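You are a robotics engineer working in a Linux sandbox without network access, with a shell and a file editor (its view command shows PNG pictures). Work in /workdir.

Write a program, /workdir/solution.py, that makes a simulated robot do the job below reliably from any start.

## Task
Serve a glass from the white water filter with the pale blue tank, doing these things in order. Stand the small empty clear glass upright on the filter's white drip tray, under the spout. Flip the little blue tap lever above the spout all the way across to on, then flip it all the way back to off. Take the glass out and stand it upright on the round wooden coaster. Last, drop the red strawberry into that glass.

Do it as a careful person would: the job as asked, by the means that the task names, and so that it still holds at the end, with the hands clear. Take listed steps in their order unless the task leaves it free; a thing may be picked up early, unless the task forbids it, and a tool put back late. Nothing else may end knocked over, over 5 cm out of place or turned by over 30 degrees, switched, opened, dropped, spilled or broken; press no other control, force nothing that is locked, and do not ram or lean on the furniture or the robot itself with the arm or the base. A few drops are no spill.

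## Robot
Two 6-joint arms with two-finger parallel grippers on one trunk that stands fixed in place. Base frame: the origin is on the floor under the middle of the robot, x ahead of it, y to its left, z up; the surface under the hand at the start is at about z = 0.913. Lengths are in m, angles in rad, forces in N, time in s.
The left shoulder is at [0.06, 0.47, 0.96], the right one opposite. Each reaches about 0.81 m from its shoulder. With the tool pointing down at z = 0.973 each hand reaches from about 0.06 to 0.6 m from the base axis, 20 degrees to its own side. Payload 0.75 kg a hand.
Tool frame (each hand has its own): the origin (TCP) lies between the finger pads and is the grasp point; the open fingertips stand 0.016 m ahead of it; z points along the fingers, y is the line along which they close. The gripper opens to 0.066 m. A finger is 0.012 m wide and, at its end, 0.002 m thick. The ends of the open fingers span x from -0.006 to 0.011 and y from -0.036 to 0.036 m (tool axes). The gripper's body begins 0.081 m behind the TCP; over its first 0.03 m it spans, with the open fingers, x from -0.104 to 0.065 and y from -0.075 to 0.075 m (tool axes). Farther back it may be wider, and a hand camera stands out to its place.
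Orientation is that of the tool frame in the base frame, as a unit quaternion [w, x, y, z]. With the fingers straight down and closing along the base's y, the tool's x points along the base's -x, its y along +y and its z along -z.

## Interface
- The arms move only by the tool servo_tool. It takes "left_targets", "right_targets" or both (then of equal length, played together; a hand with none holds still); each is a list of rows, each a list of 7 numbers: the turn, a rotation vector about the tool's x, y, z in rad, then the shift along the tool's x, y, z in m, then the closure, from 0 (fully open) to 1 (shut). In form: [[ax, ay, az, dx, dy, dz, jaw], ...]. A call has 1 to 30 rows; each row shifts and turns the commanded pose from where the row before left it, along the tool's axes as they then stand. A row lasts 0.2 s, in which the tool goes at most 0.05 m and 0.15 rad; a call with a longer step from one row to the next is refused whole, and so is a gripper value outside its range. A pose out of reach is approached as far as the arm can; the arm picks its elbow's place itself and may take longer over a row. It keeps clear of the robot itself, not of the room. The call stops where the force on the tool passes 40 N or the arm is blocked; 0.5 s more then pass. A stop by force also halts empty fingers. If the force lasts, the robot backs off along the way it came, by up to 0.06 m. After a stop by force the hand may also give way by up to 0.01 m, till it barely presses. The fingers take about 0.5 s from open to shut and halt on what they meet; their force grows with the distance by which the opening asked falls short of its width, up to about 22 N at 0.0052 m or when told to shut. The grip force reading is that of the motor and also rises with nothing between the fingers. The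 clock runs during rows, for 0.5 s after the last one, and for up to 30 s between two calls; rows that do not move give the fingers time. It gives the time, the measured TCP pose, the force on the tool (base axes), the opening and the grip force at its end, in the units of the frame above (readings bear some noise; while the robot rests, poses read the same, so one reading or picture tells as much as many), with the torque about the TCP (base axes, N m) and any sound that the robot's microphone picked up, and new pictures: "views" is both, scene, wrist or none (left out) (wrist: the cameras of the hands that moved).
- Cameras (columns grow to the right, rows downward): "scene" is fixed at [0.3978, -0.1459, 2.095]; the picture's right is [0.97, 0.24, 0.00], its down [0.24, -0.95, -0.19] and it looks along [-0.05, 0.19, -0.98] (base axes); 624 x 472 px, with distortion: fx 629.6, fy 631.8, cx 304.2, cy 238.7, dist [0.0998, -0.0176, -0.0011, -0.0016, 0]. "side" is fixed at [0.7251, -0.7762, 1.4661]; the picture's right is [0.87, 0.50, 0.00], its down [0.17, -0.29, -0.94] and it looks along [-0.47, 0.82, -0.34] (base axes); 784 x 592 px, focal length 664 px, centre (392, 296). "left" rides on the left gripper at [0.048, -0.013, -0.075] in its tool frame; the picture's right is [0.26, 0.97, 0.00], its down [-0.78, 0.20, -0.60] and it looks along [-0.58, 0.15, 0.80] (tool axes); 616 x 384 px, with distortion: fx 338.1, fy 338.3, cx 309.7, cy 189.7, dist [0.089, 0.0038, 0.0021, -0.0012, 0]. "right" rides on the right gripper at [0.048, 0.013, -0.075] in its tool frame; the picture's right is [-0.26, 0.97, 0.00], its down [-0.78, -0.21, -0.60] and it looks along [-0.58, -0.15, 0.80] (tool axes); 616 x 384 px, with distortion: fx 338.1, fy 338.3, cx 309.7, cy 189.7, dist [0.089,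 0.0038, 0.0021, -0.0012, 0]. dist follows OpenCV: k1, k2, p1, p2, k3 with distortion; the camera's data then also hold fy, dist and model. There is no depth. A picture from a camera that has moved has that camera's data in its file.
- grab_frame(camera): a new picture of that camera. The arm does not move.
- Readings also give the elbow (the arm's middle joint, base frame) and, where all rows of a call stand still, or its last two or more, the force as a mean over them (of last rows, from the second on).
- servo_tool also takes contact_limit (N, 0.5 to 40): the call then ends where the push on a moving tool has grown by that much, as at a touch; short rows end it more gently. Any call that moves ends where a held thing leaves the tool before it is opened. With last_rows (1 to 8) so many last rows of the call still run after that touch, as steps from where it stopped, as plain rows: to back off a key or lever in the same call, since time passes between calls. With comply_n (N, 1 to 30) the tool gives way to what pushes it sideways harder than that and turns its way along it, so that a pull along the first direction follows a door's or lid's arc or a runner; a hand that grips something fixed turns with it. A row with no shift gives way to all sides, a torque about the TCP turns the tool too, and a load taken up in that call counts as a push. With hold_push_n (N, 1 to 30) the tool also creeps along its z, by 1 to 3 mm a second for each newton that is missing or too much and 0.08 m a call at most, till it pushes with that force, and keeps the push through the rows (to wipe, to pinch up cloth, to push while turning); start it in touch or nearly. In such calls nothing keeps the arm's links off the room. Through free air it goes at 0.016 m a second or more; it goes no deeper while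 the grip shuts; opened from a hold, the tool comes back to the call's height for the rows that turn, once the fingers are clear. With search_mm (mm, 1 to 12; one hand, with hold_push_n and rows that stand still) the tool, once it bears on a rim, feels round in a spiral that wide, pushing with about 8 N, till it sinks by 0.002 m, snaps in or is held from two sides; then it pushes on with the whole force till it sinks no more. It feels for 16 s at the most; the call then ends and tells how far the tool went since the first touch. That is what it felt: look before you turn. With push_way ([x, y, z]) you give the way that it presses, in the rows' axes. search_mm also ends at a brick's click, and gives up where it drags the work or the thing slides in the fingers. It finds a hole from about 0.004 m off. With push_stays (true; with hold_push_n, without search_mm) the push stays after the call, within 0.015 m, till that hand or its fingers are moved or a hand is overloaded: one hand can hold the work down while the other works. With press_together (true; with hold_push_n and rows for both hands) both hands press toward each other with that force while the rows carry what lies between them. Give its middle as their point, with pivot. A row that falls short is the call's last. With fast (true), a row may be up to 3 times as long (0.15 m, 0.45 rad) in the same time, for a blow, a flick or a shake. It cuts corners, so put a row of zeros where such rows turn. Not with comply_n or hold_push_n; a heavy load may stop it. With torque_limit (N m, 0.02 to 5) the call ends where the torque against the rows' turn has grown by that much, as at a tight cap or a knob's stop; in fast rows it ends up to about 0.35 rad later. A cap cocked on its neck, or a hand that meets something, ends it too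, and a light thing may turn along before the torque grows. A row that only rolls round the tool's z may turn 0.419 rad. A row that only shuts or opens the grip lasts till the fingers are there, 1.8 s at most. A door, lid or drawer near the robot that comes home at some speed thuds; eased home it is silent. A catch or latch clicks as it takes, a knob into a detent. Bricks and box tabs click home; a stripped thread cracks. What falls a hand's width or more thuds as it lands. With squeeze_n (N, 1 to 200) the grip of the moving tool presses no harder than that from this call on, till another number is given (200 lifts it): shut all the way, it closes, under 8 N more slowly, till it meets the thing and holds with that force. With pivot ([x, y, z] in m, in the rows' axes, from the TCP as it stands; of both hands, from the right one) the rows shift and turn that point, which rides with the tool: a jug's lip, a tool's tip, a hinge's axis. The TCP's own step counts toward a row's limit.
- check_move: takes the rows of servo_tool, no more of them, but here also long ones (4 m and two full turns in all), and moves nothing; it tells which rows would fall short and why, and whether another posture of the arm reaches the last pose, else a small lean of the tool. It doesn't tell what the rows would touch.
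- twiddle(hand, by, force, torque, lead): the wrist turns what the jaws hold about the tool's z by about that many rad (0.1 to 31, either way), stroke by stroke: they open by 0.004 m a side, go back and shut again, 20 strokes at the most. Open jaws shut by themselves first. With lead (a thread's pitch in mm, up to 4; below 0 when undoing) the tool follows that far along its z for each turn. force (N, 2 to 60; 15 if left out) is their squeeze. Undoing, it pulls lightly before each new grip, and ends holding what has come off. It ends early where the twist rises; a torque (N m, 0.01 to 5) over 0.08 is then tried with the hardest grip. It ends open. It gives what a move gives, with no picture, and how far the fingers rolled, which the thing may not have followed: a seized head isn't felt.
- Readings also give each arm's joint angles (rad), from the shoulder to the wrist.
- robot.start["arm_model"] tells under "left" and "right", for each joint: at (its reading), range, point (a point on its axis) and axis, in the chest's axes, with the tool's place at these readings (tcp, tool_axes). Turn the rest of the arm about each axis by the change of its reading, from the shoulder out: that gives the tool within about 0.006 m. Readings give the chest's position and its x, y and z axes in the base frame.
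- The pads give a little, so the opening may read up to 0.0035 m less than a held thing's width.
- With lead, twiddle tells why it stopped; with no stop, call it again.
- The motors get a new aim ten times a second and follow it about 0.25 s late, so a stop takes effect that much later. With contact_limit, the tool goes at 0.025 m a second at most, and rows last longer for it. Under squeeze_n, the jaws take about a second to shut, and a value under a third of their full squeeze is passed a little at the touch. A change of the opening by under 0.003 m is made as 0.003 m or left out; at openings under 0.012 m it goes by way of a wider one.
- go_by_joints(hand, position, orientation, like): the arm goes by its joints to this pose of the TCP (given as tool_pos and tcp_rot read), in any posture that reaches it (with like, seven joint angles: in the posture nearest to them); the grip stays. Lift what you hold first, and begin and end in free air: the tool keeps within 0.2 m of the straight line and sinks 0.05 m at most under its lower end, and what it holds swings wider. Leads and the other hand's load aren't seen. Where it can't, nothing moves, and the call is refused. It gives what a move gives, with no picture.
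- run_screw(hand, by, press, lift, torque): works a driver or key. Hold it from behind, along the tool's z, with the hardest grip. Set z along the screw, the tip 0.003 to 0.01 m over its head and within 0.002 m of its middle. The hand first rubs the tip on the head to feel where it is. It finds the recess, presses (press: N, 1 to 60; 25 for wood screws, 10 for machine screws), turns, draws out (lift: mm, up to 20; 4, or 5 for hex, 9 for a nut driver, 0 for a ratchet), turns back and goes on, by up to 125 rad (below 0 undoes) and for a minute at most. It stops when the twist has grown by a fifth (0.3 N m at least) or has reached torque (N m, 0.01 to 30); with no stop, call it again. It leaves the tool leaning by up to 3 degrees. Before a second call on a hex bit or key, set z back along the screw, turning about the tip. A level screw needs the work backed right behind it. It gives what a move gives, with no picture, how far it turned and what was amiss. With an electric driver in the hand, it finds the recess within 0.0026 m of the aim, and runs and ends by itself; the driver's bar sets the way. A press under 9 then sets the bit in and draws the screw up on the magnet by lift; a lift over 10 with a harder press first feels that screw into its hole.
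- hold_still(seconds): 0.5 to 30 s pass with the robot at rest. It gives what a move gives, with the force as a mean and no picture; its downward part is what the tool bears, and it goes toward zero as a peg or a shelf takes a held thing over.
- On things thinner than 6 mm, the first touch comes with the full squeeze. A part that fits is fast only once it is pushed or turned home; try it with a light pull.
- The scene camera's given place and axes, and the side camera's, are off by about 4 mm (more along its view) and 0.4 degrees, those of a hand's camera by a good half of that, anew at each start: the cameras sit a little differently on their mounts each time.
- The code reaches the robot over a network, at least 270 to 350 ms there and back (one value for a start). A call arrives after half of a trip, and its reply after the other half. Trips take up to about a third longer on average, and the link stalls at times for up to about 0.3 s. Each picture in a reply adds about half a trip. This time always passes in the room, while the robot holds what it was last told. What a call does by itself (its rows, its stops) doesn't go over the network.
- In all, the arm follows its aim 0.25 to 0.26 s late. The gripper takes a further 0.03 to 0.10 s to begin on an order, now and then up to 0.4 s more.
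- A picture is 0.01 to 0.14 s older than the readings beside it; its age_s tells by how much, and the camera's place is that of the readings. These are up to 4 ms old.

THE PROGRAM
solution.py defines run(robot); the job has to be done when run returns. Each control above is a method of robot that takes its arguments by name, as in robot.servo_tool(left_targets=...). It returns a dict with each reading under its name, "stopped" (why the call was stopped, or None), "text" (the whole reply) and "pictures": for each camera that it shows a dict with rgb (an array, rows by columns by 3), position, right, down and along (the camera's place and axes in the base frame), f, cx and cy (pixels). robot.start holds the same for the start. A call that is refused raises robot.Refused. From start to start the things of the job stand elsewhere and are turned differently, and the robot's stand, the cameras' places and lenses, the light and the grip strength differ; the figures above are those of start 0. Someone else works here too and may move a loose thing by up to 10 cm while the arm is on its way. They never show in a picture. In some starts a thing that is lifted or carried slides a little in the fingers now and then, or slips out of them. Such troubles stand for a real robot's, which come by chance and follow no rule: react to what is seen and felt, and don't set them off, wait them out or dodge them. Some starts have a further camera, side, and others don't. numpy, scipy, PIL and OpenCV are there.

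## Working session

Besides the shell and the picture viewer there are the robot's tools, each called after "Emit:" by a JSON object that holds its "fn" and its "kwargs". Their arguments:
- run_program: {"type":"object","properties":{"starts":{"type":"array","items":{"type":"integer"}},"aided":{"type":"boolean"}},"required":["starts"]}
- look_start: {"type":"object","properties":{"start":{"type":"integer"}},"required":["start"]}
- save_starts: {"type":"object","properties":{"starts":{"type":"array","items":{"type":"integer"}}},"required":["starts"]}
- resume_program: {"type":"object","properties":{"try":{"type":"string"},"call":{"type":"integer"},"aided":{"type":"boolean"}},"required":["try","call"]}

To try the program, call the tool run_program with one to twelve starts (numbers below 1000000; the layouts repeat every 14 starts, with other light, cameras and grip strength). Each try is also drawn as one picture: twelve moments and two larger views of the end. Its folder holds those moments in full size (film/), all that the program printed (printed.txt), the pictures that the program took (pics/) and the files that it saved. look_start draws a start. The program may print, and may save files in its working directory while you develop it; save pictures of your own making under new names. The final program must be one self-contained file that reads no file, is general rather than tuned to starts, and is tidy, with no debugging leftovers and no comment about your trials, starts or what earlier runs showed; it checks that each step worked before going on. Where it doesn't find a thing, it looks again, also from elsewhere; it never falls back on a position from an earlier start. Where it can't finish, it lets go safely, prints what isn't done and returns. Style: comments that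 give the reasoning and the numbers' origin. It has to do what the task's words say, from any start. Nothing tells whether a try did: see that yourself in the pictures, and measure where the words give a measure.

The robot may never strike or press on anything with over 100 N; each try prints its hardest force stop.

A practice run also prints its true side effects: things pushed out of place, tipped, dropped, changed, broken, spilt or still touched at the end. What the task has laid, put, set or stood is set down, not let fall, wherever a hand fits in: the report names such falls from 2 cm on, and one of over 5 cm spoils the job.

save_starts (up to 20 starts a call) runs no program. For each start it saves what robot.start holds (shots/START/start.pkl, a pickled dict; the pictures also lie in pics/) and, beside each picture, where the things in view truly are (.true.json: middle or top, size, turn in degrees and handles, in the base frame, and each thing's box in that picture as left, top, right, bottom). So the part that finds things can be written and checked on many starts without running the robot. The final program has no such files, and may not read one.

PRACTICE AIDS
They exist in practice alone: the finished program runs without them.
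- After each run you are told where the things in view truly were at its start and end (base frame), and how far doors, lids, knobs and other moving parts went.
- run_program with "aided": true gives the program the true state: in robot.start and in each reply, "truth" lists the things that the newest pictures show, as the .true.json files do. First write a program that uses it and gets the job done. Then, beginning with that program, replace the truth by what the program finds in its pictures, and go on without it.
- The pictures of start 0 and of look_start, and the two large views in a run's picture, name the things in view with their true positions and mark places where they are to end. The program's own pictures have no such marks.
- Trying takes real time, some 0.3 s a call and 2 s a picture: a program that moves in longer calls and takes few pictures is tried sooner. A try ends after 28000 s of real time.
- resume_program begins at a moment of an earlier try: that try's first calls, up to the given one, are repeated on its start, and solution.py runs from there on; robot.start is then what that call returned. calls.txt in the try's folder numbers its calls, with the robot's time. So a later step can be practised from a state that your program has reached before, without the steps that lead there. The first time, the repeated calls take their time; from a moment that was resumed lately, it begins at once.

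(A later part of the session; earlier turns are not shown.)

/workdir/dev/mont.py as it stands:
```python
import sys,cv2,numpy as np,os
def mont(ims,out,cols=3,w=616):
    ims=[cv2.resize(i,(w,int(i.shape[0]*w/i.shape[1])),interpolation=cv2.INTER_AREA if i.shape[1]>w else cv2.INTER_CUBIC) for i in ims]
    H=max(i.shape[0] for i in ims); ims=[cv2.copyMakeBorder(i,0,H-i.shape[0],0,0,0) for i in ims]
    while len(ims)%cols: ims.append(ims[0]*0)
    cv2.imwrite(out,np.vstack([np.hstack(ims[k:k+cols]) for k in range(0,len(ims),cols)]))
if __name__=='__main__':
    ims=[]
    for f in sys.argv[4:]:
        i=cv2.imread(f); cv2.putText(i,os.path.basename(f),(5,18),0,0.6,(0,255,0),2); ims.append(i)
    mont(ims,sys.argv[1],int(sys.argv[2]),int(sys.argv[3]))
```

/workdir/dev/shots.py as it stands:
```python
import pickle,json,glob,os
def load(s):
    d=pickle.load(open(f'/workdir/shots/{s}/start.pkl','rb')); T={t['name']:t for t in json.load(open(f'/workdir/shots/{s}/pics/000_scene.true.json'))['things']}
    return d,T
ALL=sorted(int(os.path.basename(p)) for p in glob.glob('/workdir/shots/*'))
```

View /workdir/pics/a.png

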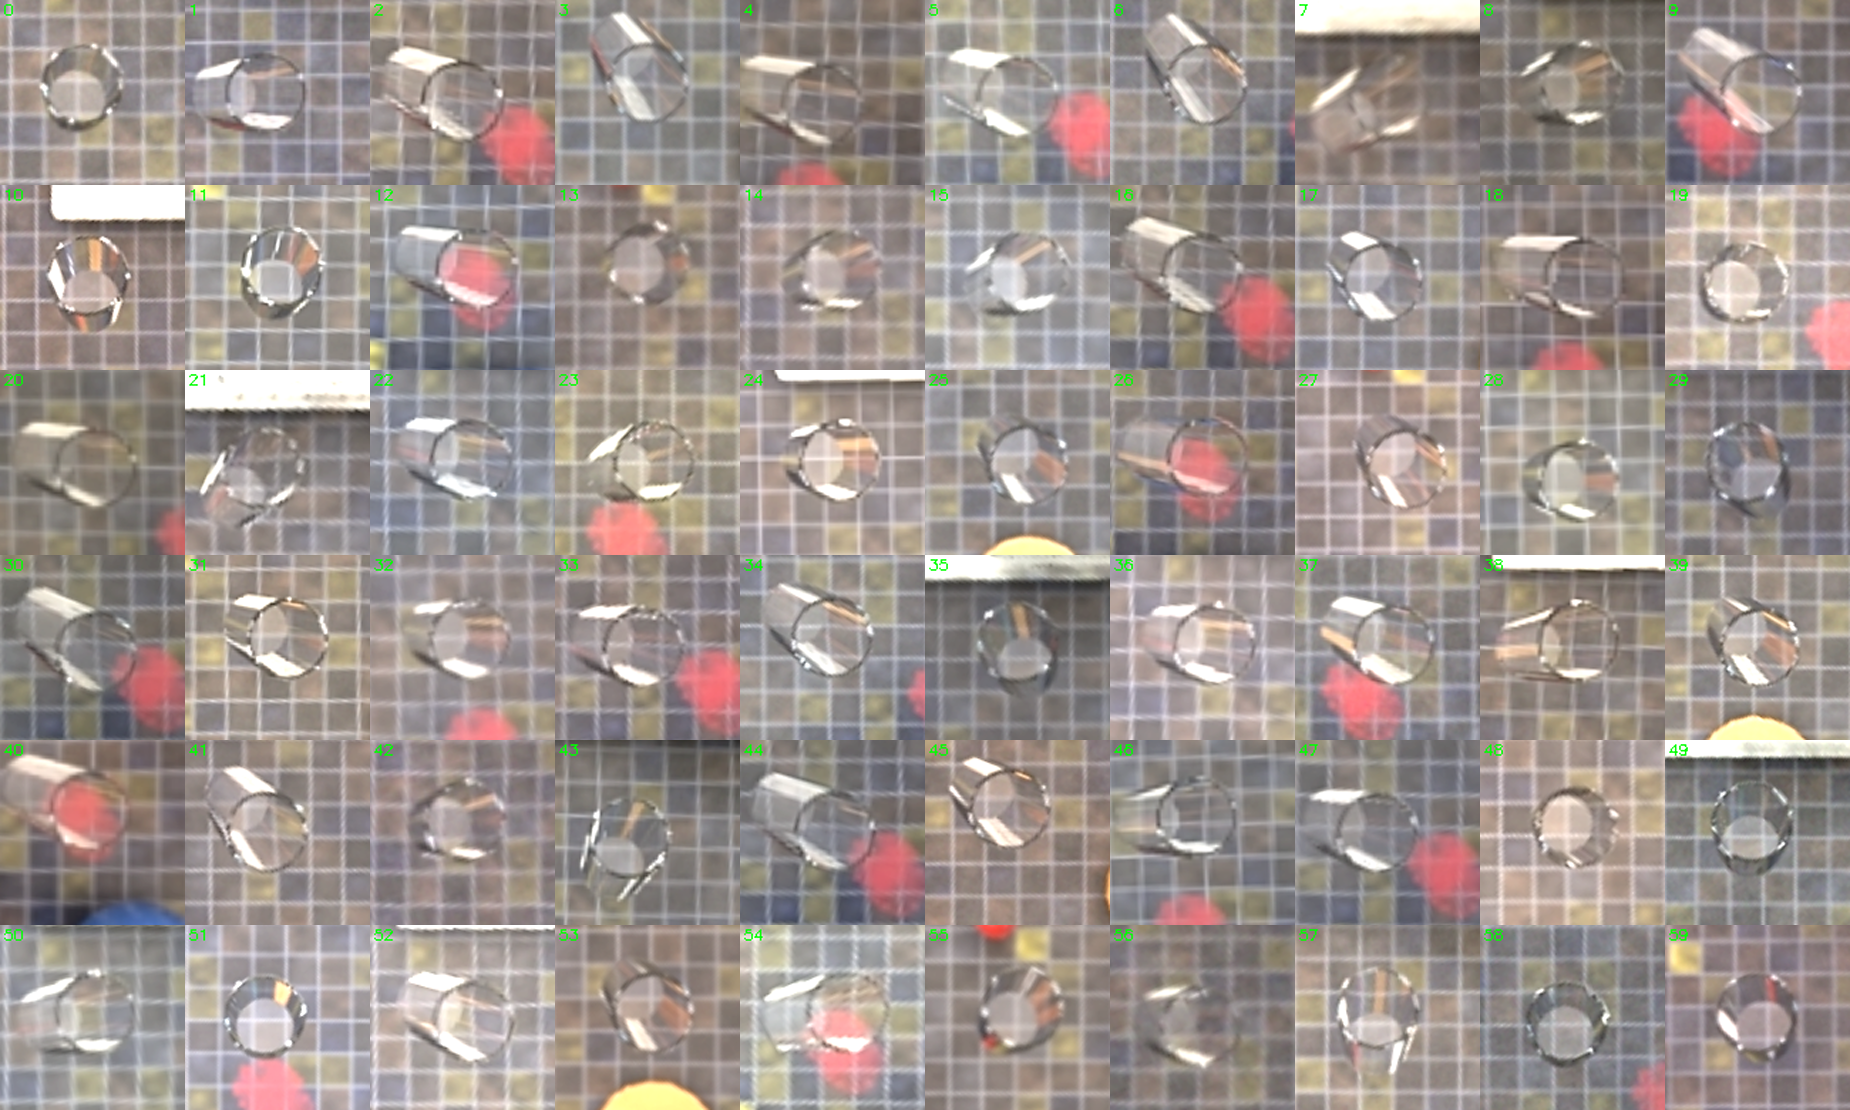

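```bash
mkdir -p /workdir/src; cd /workdir
cat > src/a_head.py <<'E'
"""Serve a glass from the water filter, stand it on the coaster and drop the strawberry into it.

The joint readings can be two centimetres and several degrees off, while the open fingers clear
the glass by only 4 mm a side.  So every wrist picture is matched against the counter's pattern
in the overhead picture.  That puts the hand and the things into one frame, and the hand is
steered in that frame.

The hands work rolled half a turn, wrist camera on top: it then looks down into the glass and
shows its rim as a clear ring, whether the glass is held or standing.

Lengths are in metres and angles in radians.
"""
import itertools

import cv2
import numpy as np
from scipy.optimize import least_squares, minimize
from scipy.spatial.transform import Rotation

DEG = np.pi / 180
UP = np.array([0.0, 0.0, 1.0])

# Sizes of the things.  The filter's are in its own frame: origin at the middle of the tray's
# grille, which is under the spout, and x from there towards the tank.
COUNTER_Z = 0.913
GLASS_R, GLASS_H, GLASS_WALL = 0.029, 0.085, 0.0025
COASTER_R, COASTER_Z = 0.048, COUNTER_Z + 0.006
BERRY_R, BERRY_H = 0.015, 0.034
TRAY_Z, TRAY_FRONT, TRAY_HALF, GRILLE_R = COUNTER_Z + 0.016, -0.073, 0.083, 0.050
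SPOUT_TOP = COUNTER_Z + 0.170
FILTER_BOXES = {  # name: (low corner, high corner)
    "tray": ((TRAY_FRONT, -TRAY_HALF, COUNTER_Z), (0.213, TRAY_HALF, TRAY_Z)),
    "body": ((0.065, -0.077, TRAY_Z), (0.205, 0.077, SPOUT_TOP)),
    "tank": ((0.069, -0.066, SPOUT_TOP), (0.199, 0.066, SPOUT_TOP + 0.150)),
    "spout": ((-0.016, -0.018, SPOUT_TOP - 0.028), (0.065, 0.018, SPOUT_TOP)),
    "nozzle": ((-0.007, -0.007, SPOUT_TOP - 0.040), (0.007, 0.007, SPOUT_TOP)),
    "lever": ((0.009, -0.005, SPOUT_TOP), (0.032, 0.005, SPOUT_TOP + 0.023)),
}
LEVER_PIVOT = np.array([0.020, 0.0, SPOUT_TOP])
LEVER_LEAN = 19 * DEG  # off leans this far towards the tank, on as far away from it


class Trouble(Exception):
    """A step did not work out; the text says what was seen."""


def rot_y(a):
    c, s = np.cos(a), np.sin(a)
    return np.array([[c, 0, s], [0, 1, 0], [-s, 0, c]])


def rot_z(a):
    c, s = np.cos(a), np.sin(a)
    return np.array([[c, -s, 0], [s, c, 0], [0, 0, 1]])


def turn(vector):
    return Rotation.from_rotvec(vector).as_matrix()


def turn_vector(matrix):
    return Rotation.from_matrix(matrix).as_rotvec()


def heading(yaw):
    return np.array([np.cos(yaw), np.sin(yaw), 0.0])


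def at_height(point, z):
    return np.array([point[0], point[1], z])


def apart(a, b):
    """Distance between two points as seen from above."""
    return float(np.hypot(a[0] - b[0], a[1] - b[1]))


def box_corners(low, high):
    return np.array(list(itertools.product(*zip(low, high))))
E
cat > src/b_view.py <<'E'


# ---------------------------------------------------------------------------------- pictures

class View:
    """A picture with its camera; the columns of `axes` are right, down and along."""

    def __init__(self, picture):
        self.rgb = np.ascontiguousarray(picture["rgb"])
        self.position = np.array(picture["position"], float)
        u, _, v = np.linalg.svd(np.array([picture[k] for k in ("right", "down", "along")]).T)
        self.axes = u @ v
        self.lens = np.array([[picture["f"], 0, picture["cx"]],
                              [0, picture.get("fy", picture["f"]), picture["cy"]], [0, 0, 1.0]])
        self.dist = np.array(picture.get("dist", np.zeros(5)), float)
        self.free = np.full(self.rgb.shape[:2], 255, np.uint8)  # 0 where the robot hides the room

    def pixels(self, points):
        local = (np.asarray(points) - self.position) @ self.axes
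        depth = np.maximum(local[..., 2], 1e-4)
        x, y = np.clip(local[..., 0] / depth, -3, 3), np.clip(local[..., 1] / depth, -3, 3)
        r2 = x * x + y * y
        k1, k2, p1, p2 = self.dist[:4]
        inside = np.minimum(r2, 1.6)  # the polynomial only holds up to the picture's corners
        gain = 1 + k1 * inside + k2 * inside ** 2
        u = x * gain + 2 * p1 * x * y + p2 * (r2 + 2 * x * x)
        v = y * gain + p1 * (r2 + 2 * y * y) + 2 * p2 * x * y
        return np.stack([u, v], -1) * np.diag(self.lens)[:2] + self.lens[:2, 2]

    def rays(self, pixels):
        flat = cv2.undistortPoints(np.array(pixels, float).reshape(-1, 1, 2), self.lens, self.dist)
        return np.c_[flat[:, 0], np.ones(len(flat))] @ self.axes.T

    def on_level(self, pixels, z):
        """Where the rays through these pixels meet the level z."""
        rays = self.rays(pixels)
        return self.position + rays * (z - self.position[2]) / rays[:, 2:]

    def sample(self, image, points):
        """Values of `image` at a two-dimensional array of points in the room; 0 outside it."""
        uv = self.pixels(points).astype(np.float32)
        return cv2.remap(image, uv[..., 0], uv[..., 1], cv2.INTER_LINEAR)

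    def pixel_size(self, point):
        return float(np.linalg.norm(point - self.position) / self.lens[0, 0])

    def hide(self, points, margin=0):
        """Mark the outline of these points in the room, widened by `margin` pixels, as hidden."""
        outline = cv2.convexHull(np.round(self.pixels(points)).astype(np.int32))
        cv2.fillConvexPoly(self.free, outline, 0)
        if margin:
            cv2.polylines(self.free, [outline], True, 0, 2 * margin)


class Grid:
    """A level raster over the counter; rows run along y and columns along x."""

    def __init__(self, low, high, step):
        self.low, self.step = np.array(low[:2], float), step
        self.x, self.y = np.meshgrid(np.arange(low[0], high[0], step),
                                     np.arange(low[1], high[1], step))

    @classmethod
    def around(cls, point, reach, step):
        return cls(np.array(point[:2]) - reach, np.array(point[:2]) + reach, step)

    def plan(self, view, z):
        """The picture as a map of the level z, and where that map is valid."""
        points = np.dstack([self.x, self.y, np.full_like(self.x, z)])
        fine = self.step / (abs(view.position[2] - z) / view.lens[0, 0])
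        rgb = blur(view.rgb, 0.45 * fine) if fine > 1.3 else view.rgb
        return view.sample(rgb, points).astype(np.float32), view.sample(view.free, points) > 250

    def distance(self, point):
        return np.hypot(self.x - point[0], self.y - point[1])

    def value(self, image, points):
        cell = np.round((points[..., :2] - self.low) / self.step).astype(int)
        return image[np.clip(cell[..., 1], 0, image.shape[0] - 1),
                     np.clip(cell[..., 0], 0, image.shape[1] - 1)]

    def peaks(self, score, z, count, spacing):
        """The best places of a score map, best first, as (score, point)."""
        score, found = score.copy(), []
        for _ in range(count):
            cell = np.unravel_index(score.argmax(), score.shape)
            point = np.array([self.x[cell], self.y[cell], z])
            found.append((float(score[cell]), point))
            score[self.distance(point) < spacing] = -np.inf
        return found

    def disc_mean(self, image, inner, outer):
        """The mean of `image` over a ring about each cell."""
        n = int(outer / self.step) + 1
        r = np.hypot(*np.mgrid[-n:n + 1, -n:n + 1]) * self.step
        kernel = ((r >= inner) & (r <= outer)).astype(np.float32)
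        return cv2.filter2D(image.astype(np.float32), -1, kernel / kernel.sum())


def blur(image, sigma):
    return cv2.GaussianBlur(image, (0, 0), sigma)


def ramp(value, low, high):
    """0 at `low`, 1 at `high` and straight between."""
    return np.clip((value - low) / (high - low), 0, 1)


def work_grid(step):
    """All of the counter that the hands can reach, with room for the outline of a thing."""
    return Grid((0.20, -0.66), (0.80, 0.66), step)
E
cat > src/c_find.py <<'E'


# ---------------------------------------------------------------------------------- finding things
# The colour tests use ratios of the channels, which hold up under a change of brightness.

def channels(rgb):
    return np.moveaxis(np.asarray(rgb, np.float32) + 4, -1, 0)


def redness(rgb):
    r, g, b = channels(rgb)
    return ramp(r / np.maximum(g, b), 1.5, 2.1) * ramp(g / b, 2.0, 1.5)  # orange has g >> b


def blueness(rgb):
    r, g, b = channels(rgb)
    return ramp(b / r, 1.25, 1.7) * ramp(b / g, 1.05, 1.2)


def woodiness(rgb):
    r, g, b = channels(rgb)
    return (ramp(r / b, 1.2, 1.4) * ramp(r / b, 3.4, 2.7) * ramp(r / g, 1.0, 1.06)
            * ramp(r / g, 1.75, 1.55) * ramp(r, 70, 110))


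def whiteness(rgb):
    r, g, b = channels(rgb)
    low, high = np.minimum(np.minimum(r, g), b), np.maximum(np.maximum(r, g), b)
    top = np.percentile(low, 98.5)
    return (ramp(low / top, 0.55, 0.75) * ramp(low / high, 0.68, 0.8)).astype(np.float32)


class Filter:
    """Where the water filter stands."""

    def __init__(self, x, y, yaw):
        self.origin, self.yaw, self.axes = np.array([x, y, 0.0]), yaw, rot_z(yaw)

    def to_room(self, points):
        return np.asarray(points) @ self.axes.T + self.origin

    def to_own(self, points):
        return (np.asarray(points) - self.origin) @ self.axes

    def corners(self, part):
        return self.to_room(box_corners(*FILTER_BOXES[part]))


def tray_contrast(view, white, place, gap):
    """How much whiter it is just inside than just outside the tray's three free edges."""
    t = np.linspace(0.06, 0.94, 16)[:, None]
    near = [np.array([TRAY_FRONT, side * TRAY_HALF, 0]) for side in (-1, 1)]
    edges = [(near[0], near[1], (-1, 0, 0)), (near[0], near[0] + (0.12, 0, 0), (0, -1, 0)),
             (near[1], near[1] + (0.12, 0, 0), (0, 1, 0))]
    eye, points = place.to_own(view.position), []
    for a, b, out in edges:
        # A wall that faces the camera is white too, so the outline is then its foot.
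        line = a + t * (b - a) + UP * (COUNTER_Z if (eye - a) @ out > 0 else TRAY_Z)
        points.append([line - gap * np.array(out), line + gap * np.array(out)])
    inside, outside = view.sample(white, place.to_room(np.concatenate(points, 1)))
    return float(np.mean(inside - outside))


def find_filter(view):
    """The white tray with a blue lever and the tank where they belong, or None."""
    white, blue = whiteness(view.rgb), blur(blueness(view.rgb), 0.7)
    grid = work_grid(0.004)
    level = view.sample(white, np.dstack([grid.x, grid.y, np.full_like(grid.x, TRAY_Z)]))
    y, x = np.mgrid[-36:37, -36:37] * grid.step
    guesses = []
    for yaw in np.arange(-90, 91, 6) * DEG:
        along, across = x * np.cos(yaw) + y * np.sin(yaw), abs(y * np.cos(yaw) - x * np.sin(yaw))
        out = np.maximum(TRAY_FRONT - along, across - TRAY_HALF)
        inside, border = (out < 0) & (along < 0.05), (out > 0.004) & (out < 0.02) & (along < 0.05)
        score = cv2.filter2D(level, -1, np.float32(inside / inside.sum() - border / border.sum()))
        guesses += [(s, p[0], p[1], yaw) for s, p in grid.peaks(score, 0, 2, 0.1)]
    lever = LEVER_PIVOT + np.mgrid[-0.008:0.014:0.002, -0.008:0.009:0.002, 0.012:0.013].T[0]
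    best, best_score = None, 0.6
    for _, *pose in sorted(guesses, reverse=True)[:8]:
        for gap, size in ((0.006, 3.0), (0.003, 1.0)):
            soft = blur(white, 0.6 * gap / view.pixel_size(at_height(pose, TRAY_Z)))
            simplex = np.vstack([pose, pose + np.diag([0.002, 0.002, DEG]) * size])
            pose = minimize(lambda p: -tray_contrast(view, soft, Filter(*p), gap), pose,
                            method="Nelder-Mead",
                            options={"initial_simplex": simplex, "xatol": 2e-4, "fatol": 1e-3}).x
        place = Filter(*pose)
        score = tray_contrast(view, white, place, 0.005)
        score *= 0.5 + 0.5 * ramp(view.sample(blue, place.to_room(lever)).max(), 0.05, 0.3)
        if score > best_score:
            best, best_score = place, score
    return best


def find_disc(view, colour, radius, z, near, reach, least):
    """The middle of a round patch of this colour and radius that stands out all round, or None."""
    fine = near is not None and view.pixel_size(near) < 0.0015
    grid = work_grid(0.002) if near is None else Grid.around(near, reach + 2 * radius,
                                                             0.001 if fine else 0.002)
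    rgb, valid = grid.plan(view, z)
    match = colour(rgb) * valid
    seen = grid.disc_mean(valid, 0, radius)
    rim = 0.15 * radius + grid.step
    inside = grid.disc_mean(match, 0.3 * radius, radius) / np.maximum(
        grid.disc_mean(valid, 0.3 * radius, radius), 0.05)
    outside = grid.disc_mean(match, radius + rim, radius + 3 * rim) / np.maximum(
        grid.disc_mean(valid, radius + rim, radius + 3 * rim), 0.05)
    score = np.where(seen > 0.45, inside - 1.5 * outside, -1)
    if near is not None:
        score[grid.distance(near) > reach] = -1
    value, point = grid.peaks(blur(np.float32(score), 1.0), z, 1, radius)[0]
    find_disc.last = value
    return point if value > least else None


def find_coaster(view, near=None, reach=0.15):
    return find_disc(view, woodiness, COASTER_R, COASTER_Z, near, reach, 0.7)


def find_berry(view, near=None, reach=0.15):
    return find_disc(view, redness, BERRY_R, COUNTER_Z + BERRY_H / 2, near, reach, 0.55)


def rim_scores(view, grid, z):
    """For each cell, how much of a thin dark or glinting ring of the rim's size lies round it."""
    rgb, valid = grid.plan(view, z)
    grey = np.log(rgb.mean(2) + 10)
    size = view.pixel_size(np.array([grid.x.mean(), grid.y.mean(), z]))
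    gap = max(GLASS_WALL, 1.3 * size) / grid.step
    grey = blur(grey, max(0.5, 0.0005 / grid.step))
    valid = np.float32(valid)

    def shifted(image, offset):
        return cv2.warpAffine(image, np.float32([[1, 0, -offset[0]], [0, 1, -offset[1]]]),
                              image.shape[::-1])

    total, seen = np.zeros_like(grey), np.zeros_like(grey)
    for angle in np.arange(24) * np.pi / 24:
        way = heading(angle)[:2]
        one, other = shifted(grey, gap * way), shifted(grey, -gap * way)
        line = np.tanh(np.maximum(np.minimum(one, other) - grey, 0) / 0.06)
        line += 0.5 * np.tanh(np.maximum(grey - np.maximum(one, other) - 0.2, 0) / 0.1)
        clear = np.float32(shifted(valid, gap * way) * shifted(valid, -gap * way) > 0.99)
        for side in (-1, 1):
            offset = side * way * (GLASS_R - GLASS_WALL / 2) / grid.step
            total += shifted(line * clear, offset)
            seen += shifted(clear, offset)
    return total / np.maximum(seen, 36)  # a ring has to show three quarters to count in full
E
cat > dev/build.sh <<'E'
#!/bin/bash
cd /workdir; cat src/*.py > dev/sol.py; cat dev/sol.py $@ > solution.py
E
chmod +x dev/build.sh; dev/build.sh; cat > dev/t_scene.py <<'E'
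from sol import *
from shots import *
import time
np.set_printoptions(suppress=True,linewidth=200,precision=1)
for s in ALL:
    d,T=load(s); v=View(d['pictures']['scene']); t=time.time()
    f=find_filter(v); t1=time.time()-t; c=find_coaster(v); sc=find_disc.last; b=find_berry(v); sb=find_disc.last
    g=work_grid(0.0015); t=time.time(); pk=g.peaks(rim_scores(v,g,.998),.998,6,.03); t2=time.time()-t
    e=lambda p,n,k='centre': None if p is None else (p[:2]-T[n][k][:2])*1e3
    rank=[i for i,(_,p) in enumerate(pk) if apart(p,T['juice glass']['centre'])<.025]
    ef=f and e(f.origin,'water filter stand','top')
    rel=lambda x: None if x is None or ef is None else x-ef
    print(s,'F',ef,f and round(f.yaw/DEG,1),'C',rel(e(c,'coaster')),round(sc,2),'B',rel(e(b,'strawberry')),round(sb,2),'G',rank,rel(e(pk[rank[0]][1],'juice glass')) if rank else '',[round(x*100) for x,_ in pk[:3]])
print(t1,t2)
E
python3 dev/t_scene.py
```

```text
0 F [-5.3  6.2] 0.3 C [-1.7  1.8] 0.86 B [-2.7 -0.2] 0.81 G [0] [-5.2 -2.7] [34, 32, 28]
1 F [-5.5 -1.1] -0.0 C [-3.5  0.1] 0.99 B [-4.5  0.1] 0.86 G [0] [-4.  -0.9] [46, 42, 35]
2 F [ 2.5 -7.1] 0.2 C [-4.5 -1.9] 0.97 B [-4.5  0.1] 0.86 G [0] [-3.  -0.4] [64, 39, 38]
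3 F [4.4 6.6] 0.2 C [-5.4  2.4] 0.93 B [-4.4  0.4] 0.89 G [0] [-4.9 -1.1] [41, 29, 27]
4 F [-3.4 -8.5] -0.2 C [-2.6 -1.5] 0.73 B [-5.6  0.5] 0.88 G [2] [-5.1 -3.5] [43, 35, 34]
5 F [ 4.8 -3.9] -0.1 C [-6.8 -0.1] 0.97 B [-5.8 -0.1] 0.75 G [0] [-5.8 -1.6] [37, 34, 33]
6 F [7.8 6.3] -0.4 C [-6.8 -1.3] 0.98 B [-4.8  0.7] 0.88 G [0] [-5.8 -1.8] [53, 30, 28]
7 F [ 4.  -3.4] 0.3 C [-3.  -2.6] 0.94 B [-5.  -2.6] 0.73 G []  [37, 35, 33]
8 F [10.7  7. ] 0.5 C [-3.7 -1. ] 0.91 B [-5.7 -1. ] 0.73 G [3] [-7.7 -4. ] [36, 35, 35]
9 F [7.3 0.3] -0.3 C [-5.3 -0.3] 0.98 B [-6.3  0.7] 0.9 G [0] [-6.3 -3.8] [37, 32, 28]
10 F [-1.2  1.9] 0.1 C [-3.8  1.1] 0.81 B [-2.8 -2.9] 0.79 G [0] [-3.3 -1.9] [41, 36, 31]
11 F [7.1 8. ] 0.4 C [-5.1 -0. ] 0.94 B [-4.1 -2. ] 0.65 G [0] [-4.6 -3. ] [39, 26, 25]
12 F [13.1  7.2] 0.2 C [-3.1 -3.2] 0.98 B [-5.1 -1.2] 0.78 G [0] [-4.6 -3.7] [42, 30, 29]
13 F [4.3 9.3] 0.0 C [-1.3  2.7] 0.74 B [-4.3 -0.3] 0.81 G []  [38, 31, 28]
14 F [9.7 4.1] -0.1 C [-0.7  1.9] 0.8 B [-3.7 -0.1] 0.75 G [2] [-6.7 -2.1] [42, 41, 38]
15 F [10.2  5. ] -0.1 C [-5.2 -4. ] 0.99 B [-6.2 -2. ] 0.68 G [0] [-4.7 -4. ] [39, 36, 34]
16 F [3.3 2.7] -0.1 C [-7.3 -1.7] 0.99 B [-5.3 -1.7] 0.87 G [0] [-5.3 -2.7] [54, 37, 37]
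17 F [ 0.5 -5.8] -0.1 C [-7.5  2.8] 0.9 B [-4.5  2.8] 0.85 G [0] [-7.  -0.7] [32, 32, 28]
18 F [13.4 -1.2] -0.1 C [-1.4 -0.8] 0.76 B [-6.4  1.2] 0.88 G [0] [-5.4 -1.8] [46, 44, 38]
19 F [-5.6 -3.1] 0.0 C [-2.4 -4.9] 0.82 B [-3.4 -0.9] 0.73 G [0] [-5.9 -2.4] [41, 36, 35]
20 F [ 7.2 -4.3] 0.1 C [-8.2  1.3] 0.92 B [-6.2 -0.7] 0.83 G [0] [-6.7 -1.7] [49, 33, 32]
21 F [-7.8 -4.3] 0.4 C [-3.2  0.3] 0.97 B [-3.2  0.3] 0.82 G [4] [-0.2 -0.7] [45, 38, 38]
22 F [10.2  1.1] 0.0 C [-5.2 -1.1] 0.97 B [-5.2  0.9] 0.79 G [0] [-5.7 -1.1] [45, 38, 37]
23 F [8.5 1.4] 0.1 C [-2.5 -1.4] 0.9 B [-5.5 -2.4] 0.66 G [0] [-4.5 -1.9] [57, 37, 35]
24 F [8.2 0.3] 0.6 C [0.8 0.7] 0.75 B [-4.2 -1.3] 0.77 G [1] [-3.7 -1.8] [41, 41, 34]
25 F [10.3 -1.5] 0.3 C [-4.3 -0.5] 0.97 B [-3.3 -0.5] 0.83 G [0] [-3.3 -1. ] [33, 28, 22]
26 F [8.8 3.2] -0.2 C [-6.8  0.8] 0.95 B [-6.8  0.8] 0.82 G [0] [-6.3 -1.2] [46, 30, 29]
27 F [16.2 -4.4] 0.4 C [4.8 0.4] 0.71 B [-4.2 -0.6] 0.86 G [0] [-4.7 -1.6] [42, 32, 32]
28 F [  7.7 -15.2] 0.2 C None 0.68 B [-3.7  1.2] 0.77 G [0] [-6.2 -0.8] [35, 34, 33]
29 F [-6.3  1.4] 0.9 C [-2.7 -2.4] 0.99 B [-3.7 -2.4] 0.81 G [0] [-1.7 -3.4] [42, 36, 32]
30 F [ 4.4 -2.8] 0.5 C [-2.4 -2.2] 0.99 B [-4.4 -2.2] 0.88 G [0] [-3.4 -3.2] [41, 34, 32]
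31 F [11.6  5.2] 0.1 C [-10.6   5.8] 0.77 B [-5.6  1.8] 0.86 G [0] [-4.6  0.3] [44, 37, 36]
32 F [6.7 5.4] 0.5 C [-2.7 -1.4] 0.83 B [-3.7 -1.4] 0.77 G [1] [-1.7 -2.4] [37, 36, 35]
33 F [ 3.5 -1.5] -0.5 C [-7.5  1.5] 0.93 B [-6.5  1.5] 0.84 G [0] [-7.5 -1. ] [49, 40, 38]
34 F [4.9 5.8] -0.1 C [-5.9  3.2] 0.98 B [-5.9  1.2] 0.83 G [0] [-5.9  0.2] [57, 32, 31]
35 F [3.8 3.3] 0.2 C [-2.8  0.7] 0.98 B [-2.8 -1.3] 0.71 G [5] [-4.3 -0.8] [35, 33, 31]
36 F [12.5  1.9] -0.2 C [-3.5 -1.9] 0.93 B [-5.5  0.1] 0.77 G [0] [-5.  -1.9] [51, 36, 31]
37 F [ 6.9 -0.1] 0.4 C [-2.9  0.1] 0.98 B [-3.9 -0.9] 0.8 G [0] [-2.9 -0.4] [44, 32, 29]
38 F [10.  3.] -0.1 C [-1.  2.] 0.73 B [-6.  0.] 0.83 G [0] [-7.  -1.5] [51, 37, 37]
39 F [ 6.8 -5. ] -0.5 C [-6.8  7. ] 0.92 B [-3.8  5. ] 0.8 G [0] [-5.8  4. ] [38, 34, 29]
40 F [ 2.6 13. ] 0.4 C [-2.6  3. ] 0.89 B [-4.6  1. ] 0.91 G [5] [-4.6 -0.5] [34, 32, 31]
41 F [-2.5  1.5] -0.0 C [ 1.5 -1.5] 0.79 B [-5.5 -0.5] 0.9 G [0] [-7. -3.] [52, 42, 31]
42 F [5.2 7.5] -0.0 C [-0.2  0.5] 0.82 B [-5.2 -1.5] 0.76 G [2] [-5.2 -1. ] [37, 35, 31]
43 F [-10.7  -2.2] 0.3 C [-4.3 -2.8] 0.98 B [-5.3 -0.8] 0.76 G [2] [-3.3 -2.8] [41, 34, 33]
44 F [5.6 0.7] 0.2 C [-5.6  0.3] 0.99 B [-5.6  0.3] 0.82 G [0] [-4.6 -2.2] [56, 40, 36]
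45 F [-1.9 17.9] 0.0 C [-9.1  5.1] 0.78 B [-4.1 -0.9] 0.84 G [0] [-4.6 -1.9] [42, 36, 34]
46 F [0.4 9.4] 0.1 C [-0.4  0.6] 0.78 B [-3.4  0.6] 0.77 G [0] [-5.9 -0.4] [48, 43, 39]
47 F [-1.4 -1.5] -0.3 C [-8.6  1.5] 0.98 B [-5.6  1.5] 0.86 G [0] [-7.1 -1. ] [42, 36, 34]
48 F [6.1 2.1] 0.1 C [-3.1  2.9] 0.8 B [-3.1  0.9] 0.8 G [2] [-5.6 -0.6] [41, 39, 39]
49 F [-1.6  8.4] -0.1 C [-3.4 -2.4] 0.97 B [-3.4 -0.4] 0.75 G [0] [-1.9 -2.9] [39, 33, 28]
50 F [5.8 2.9] 0.2 C [-2.8 -0.9] 0.97 B [-4.8 -0.9] 0.8 G [0] [-5.8 -2.9] [38, 35, 35]
51 F [-6.1  1.8] -0.2 C [-1.9 -1.8] 0.93 B [-2.9 -0.8] 0.73 G [0] [-1.9 -2.3] [36, 27, 27]
52 F [12.2 -2.9] 0.0 C [ 0.8 -0.1] 0.71 B [-6.2 -0.1] 0.79 G [0] [-6.2 -3.1] [51, 40, 36]
53 F [7.9 3. ] -0.0 C [-3.9  1. ] 0.85 B [-4.9  1. ] 0.9 G [0] [-5.4 -1. ] [32, 27, 24]
54 F [15.9  6.1] 0.0 C [-7.9 -4.1] 0.82 B [-7.9 -2.1] 0.7 G [0, 5] [-5.9 -4.1] [61, 40, 37]
55 F [8.6 8. ] -0.0 C [-1.6 -0. ] 0.74 B [-6.6 -1. ] 0.83 G [0] [-10.6  -3.5] [35, 35, 29]
56 F [ 3.  -8.6] 0.4 C [2.  2.6] 0.8 B [-5.   2.6] 0.82 G [3] [-6.   0.1] [35, 35, 34]
57 F [-5.2  8.9] -0.4 C [-1.8 -5.9] 0.96 B [-2.8 -3.9] 0.81 G [2] [-2.8 -3.4] [29, 28, 27]
58 F [-3.8 -3.8] 0.4 C [-0.2 -1.2] 0.98 B [-2.2 -1.2] 0.7 G [0] [-1.2 -0.7] [48, 32, 31]
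59 F [0.5 4.2] 0.5 C [-3.5  0.8] 0.85 B [-2.5 -1.2] 0.86 G [1] [-2.5 -4.7] [27, 26, 26]
0.23875117301940918 0.22397232055664062
```

```bash
cd /workdir; python3 - <<'E'
import re
p='src/a_head.py'; s=open(p).read(); s=s.replace("COUNTER_Z + 0.016, -0.073, 0.083, 0.050","COUNTER_Z + 0.016, -0.072, 0.083, 0.050"); open(p,'w').write(s)
p='src/c_find.py'; s=open(p).read()
s=s.replace("""        line = a + t * (b - a) + UP * (COUNTER_Z if (eye - a) @ out > 0 else TRAY_Z)
""","""        line = a + t * (b - a) + UP * (COUNTER_Z + 0.005 if (eye - a) @ out > 0 else TRAY_Z)
""").replace("""        # A wall that faces the camera is white too, so the outline is then its foot.""","""        # A wall that faces the camera is white too, down to where it curves into its shadow.""")
s=s.replace("""    rim = 0.15 * radius + grid.step
""","""    rim = 0.002 + grid.step
""").replace("radius + 3 * rim","radius + 2.5 * rim").replace("inside - 1.5 * outside","inside - outside")
s=s.replace("near, reach, 0.7)","near, reach, 0.72)").replace("near, reach, 0.55)","near, reach, 0.6)")
open(p,'w').write(s)
E
cat > src/d_counter.py <<'E'


# ---------------------------------------------------------------------------------- the counter

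def cylinder(foot, radius, height):
    ring = np.array([heading(a) for a in np.arange(16) * np.pi / 8]) * radius + foot
    return np.vstack([ring, ring + UP * height])


def pattern(rgb, valid):
    """The counter's pattern without the light on it: local contrasts of brightness and hue."""
    r, g, b = np.moveaxis(np.log(rgb + 12), -1, 0)
    weight = np.float32(valid)
    tones = np.dstack([(r + g + b) / 3, r - b, 1.5 * g - 0.75 * (r + b)]) * weight[..., None]
    mean = blur(tones, 9) / (blur(weight, 9)[..., None] + 1e-4)
    return np.clip(tones - mean, -0.4, 0.4) * weight[..., None]


def open_up(mask, cells):
    kernel = cv2.getStructuringElement(cv2.MORPH_ELLIPSE, (cells, cells))
    return cv2.morphologyEx(np.uint8(mask), cv2.MORPH_OPEN, kernel) > 0


def distance_to(mask, step):
    return cv2.distanceTransform(np.uint8(~mask), cv2.DIST_L2, 5) * step


class Counter:
    """The overhead picture as a map: the pattern to steer by, and where other things stand."""

    def __init__(self, view, outlines):
        """`outlines` are point sets round the things that are known and handled by name."""
        self.grid = grid = Grid((0.14, -0.72), (0.90, 0.72), 0.002)
        rgb, in_picture = grid.plan(view, COUNTER_Z)
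        for outline in outlines:
            view.hide(outline, 2)
        self.valid = grid.plan(view, COUNTER_Z)[1]
        self.pattern = pattern(rgb, self.valid)

        # Whatever differs much from the counter's usual colour is something else.
        tones = np.log(blur(rgb, 2.0) + 10)
        middle = self.valid & (abs(grid.x - 0.45) < 0.15) & (abs(grid.y) < 0.3)
        tones -= np.median(tones[middle], axis=0)
        foreign = self.valid & ((np.ptp(tones, axis=2) > 0.35) | (tones.mean(2) > 0.7))

        # Foreign patches that reach back to the robot are the floor beyond the counter's edge.
        _, labels = cv2.connectedComponents(np.uint8(open_up(foreign, 5)))
        floor = np.isin(labels, labels[(grid.x < 0.23) & (labels > 0)])
        # Patches under 56 mm across are coloured tiles, stains or things too low to matter.
        clutter = open_up(foreign & ~floor, 28)
        self.clutter_gap = distance_to(clutter, grid.step)
        self.edge_gap = distance_to(floor | ~in_picture, grid.step)
        self.bare = ~open_up(foreign, 28) & ~floor & in_picture

    def matches(self, view, slack, half):
        """Pairs of points (as the view places a patch, as the map has it), within `slack` cells."""
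        height = view.position[2] - COUNTER_Z
        reach = max(2.2 * height, 0.3)  # farther out the counter is seen too much from the side
        grid, margin = self.grid, half + slack
        low = np.maximum(np.round((view.position[:2] - reach - grid.low) / grid.step), 0).astype(int)
        size = int(2 * reach / grid.step)
        cells = np.s_[low[1]:low[1] + size, low[0]:low[0] + size]
        known, known_valid = self.pattern[cells], self.valid[cells]
        if min(known_valid.shape) <= 2 * margin:
            return np.zeros((0, 4))
        part = Grid(grid.low + low * grid.step, grid.low, grid.step)
        part.x, part.y = grid.x[cells], grid.y[cells]
        rgb, valid = part.plan(view, COUNTER_Z)
        valid &= (part.distance(view.position) < reach)
        seen = pattern(rgb, valid)
        cover = cv2.blur(np.float32(valid & known_valid), (2 * half + 1,) * 2)
        stride = int(np.clip(np.sqrt(np.count_nonzero(cover > 0.75) / 150), 4, 14))
        pairs = []
        for i in range(margin, valid.shape[0] - margin, stride):
            for j in range(margin, valid.shape[1] - margin, stride):
                if cover[i, j] < 0.75:
                    continue
                fit = cv2.matchTemplate(
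                    known[i - margin:i + margin + 1, j - margin:j + margin + 1],
                    seen[i - half:i + half + 1, j - half:j + half + 1], cv2.TM_CCOEFF_NORMED)
                a, b = np.unravel_index(fit.argmax(), fit.shape)
                if fit[a, b] > 0.4 and 0 < a < 2 * slack and 0 < b < 2 * slack:
                    shift = np.array([b + vertex(*fit[a, b - 1:b + 2]),
                                      a + vertex(*fit[a - 1:a + 2, b])]) - slack
                    here = np.array([part.x[i, j], part.y[i, j]])
                    pairs.append([*here, *(here + shift * grid.step)])
        return np.array(pairs).reshape(-1, 4)


def vertex(before, peak, after):
    """Where the parabola through three values has its top, counted from the middle one."""
    return 0.5 * (before - after) / (before - 2 * peak + after - 1e-9)
E
dev/build.sh; cat > dev/t_scene.py <<'E'
from sol import *
from shots import *
from mont import mont
import time
np.set_printoptions(suppress=True,linewidth=200,precision=1)
E=[];ims=[];ranks=[];sc=[]
for s in ALL:
    d,T=load(s); v=View(d['pictures']['scene'])
    f=find_filter(v); c=find_coaster(v); s1=find_disc.last; b=find_berry(v); sc.append((s1,find_disc.last))
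    if f is None or c is None or b is None: print(s,'miss',f,c,b,s1); continue
    C=Counter(v,[f.corners(k) for k in FILTER_BOXES]+[cylinder(at_height(c,COUNTER_Z),COASTER_R,.006),cylinder(at_height(b,COUNTER_Z),BERRY_R,BERRY_H)])
    v=View(d['pictures']['scene'])
    g=work_grid(0.0015); S=rim_scores(v,g,.998); P=np.dstack([g.x,g.y]); own=f.to_own(np.dstack([g.x,g.y,g.x*0]))
    ok=(g.value(C.clutter_gap,P)>.02)&(g.value(C.edge_gap,P)>.025)&(g.x>.25)&(g.x<.72)&~((abs(own[...,1])<.105)&(own[...,0]>-.095)&(own[...,0]<.24))
    pk=g.peaks(S*ok,.998,6,.03)
    e=lambda p,n,k='centre': (p[:2]-T[n][k][:2])*1e3
    rank=[i for i,(_,p) in enumerate(pk) if apart(p,T['juice glass']['centre'])<.025]
    ef=e(f.origin,'water filter stand','top'); E.append(np.r_[e(c,'coaster')-ef,e(b,'strawberry')-ef]); ranks.append(rank[0] if rank else 9)
    if ranks[-1]>0: print(s,rank,[(round(x*100),(f.to_own(p)[:2]*100).round()) for x,p in pk[:4]])
    if s in (0,4,7,10,12,13,19,21,28,35):
        im=C.grid.plan(v,COUNTER_Z)[0].astype(np.uint8)[...,::-1].copy(); im[C.clutter_gap==0]=im[C.clutter_gap==0]//2+np.uint8([0,0,127]); im[C.edge_gap==0]=im[C.edge_gap==0]//2+np.uint8([127,0,0]); im[~C.valid]//=3; ims.append(im[::-1].copy())
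E=np.array(E); print(E.mean(0),E.std(0),abs(E-E.mean(0)).max(0),np.bincount(ranks),np.min(sc,0)*100); mont(ims,'pics/a.png',5,340)
E
python3 dev/t_scene.py
```

```text
7 [3] [(35, array([-18.,  30.])), (33, array([-14., -85.])), (29, array([-12., -90.])), (29, array([  8., -15.]))]
13 [3] [(28, array([-16., -57.])), (28, array([-14., -61.])), (27, array([15., 15.])), (26, array([-17., -19.]))]
21 [2] [(38, array([ 18., -81.])), (37, array([  8., -59.])), (35, array([  8., -15.])), (32, array([ 14., -77.]))]
23 miss <sol.Filter object at 0x7f6f34590b90> None [0.3 0.  0.9] 0.6971040368080139
40 [1] [(29, array([-6., 48.])), (29, array([  4., -28.])), (28, array([-20.,  40.])), (27, array([-18., -70.]))]
56 [2] [(35, array([-13.,  35.])), (34, array([-13., -69.])), (33, array([ -4., -18.])), (32, array([-18.,  35.]))]
[-2.3  0.  -2.5  0. ] [1.6 1.7 0.9 1.3] [4.1 6.8 2.5 4.8] [54  1  2  2] [69.7 65.2]
```

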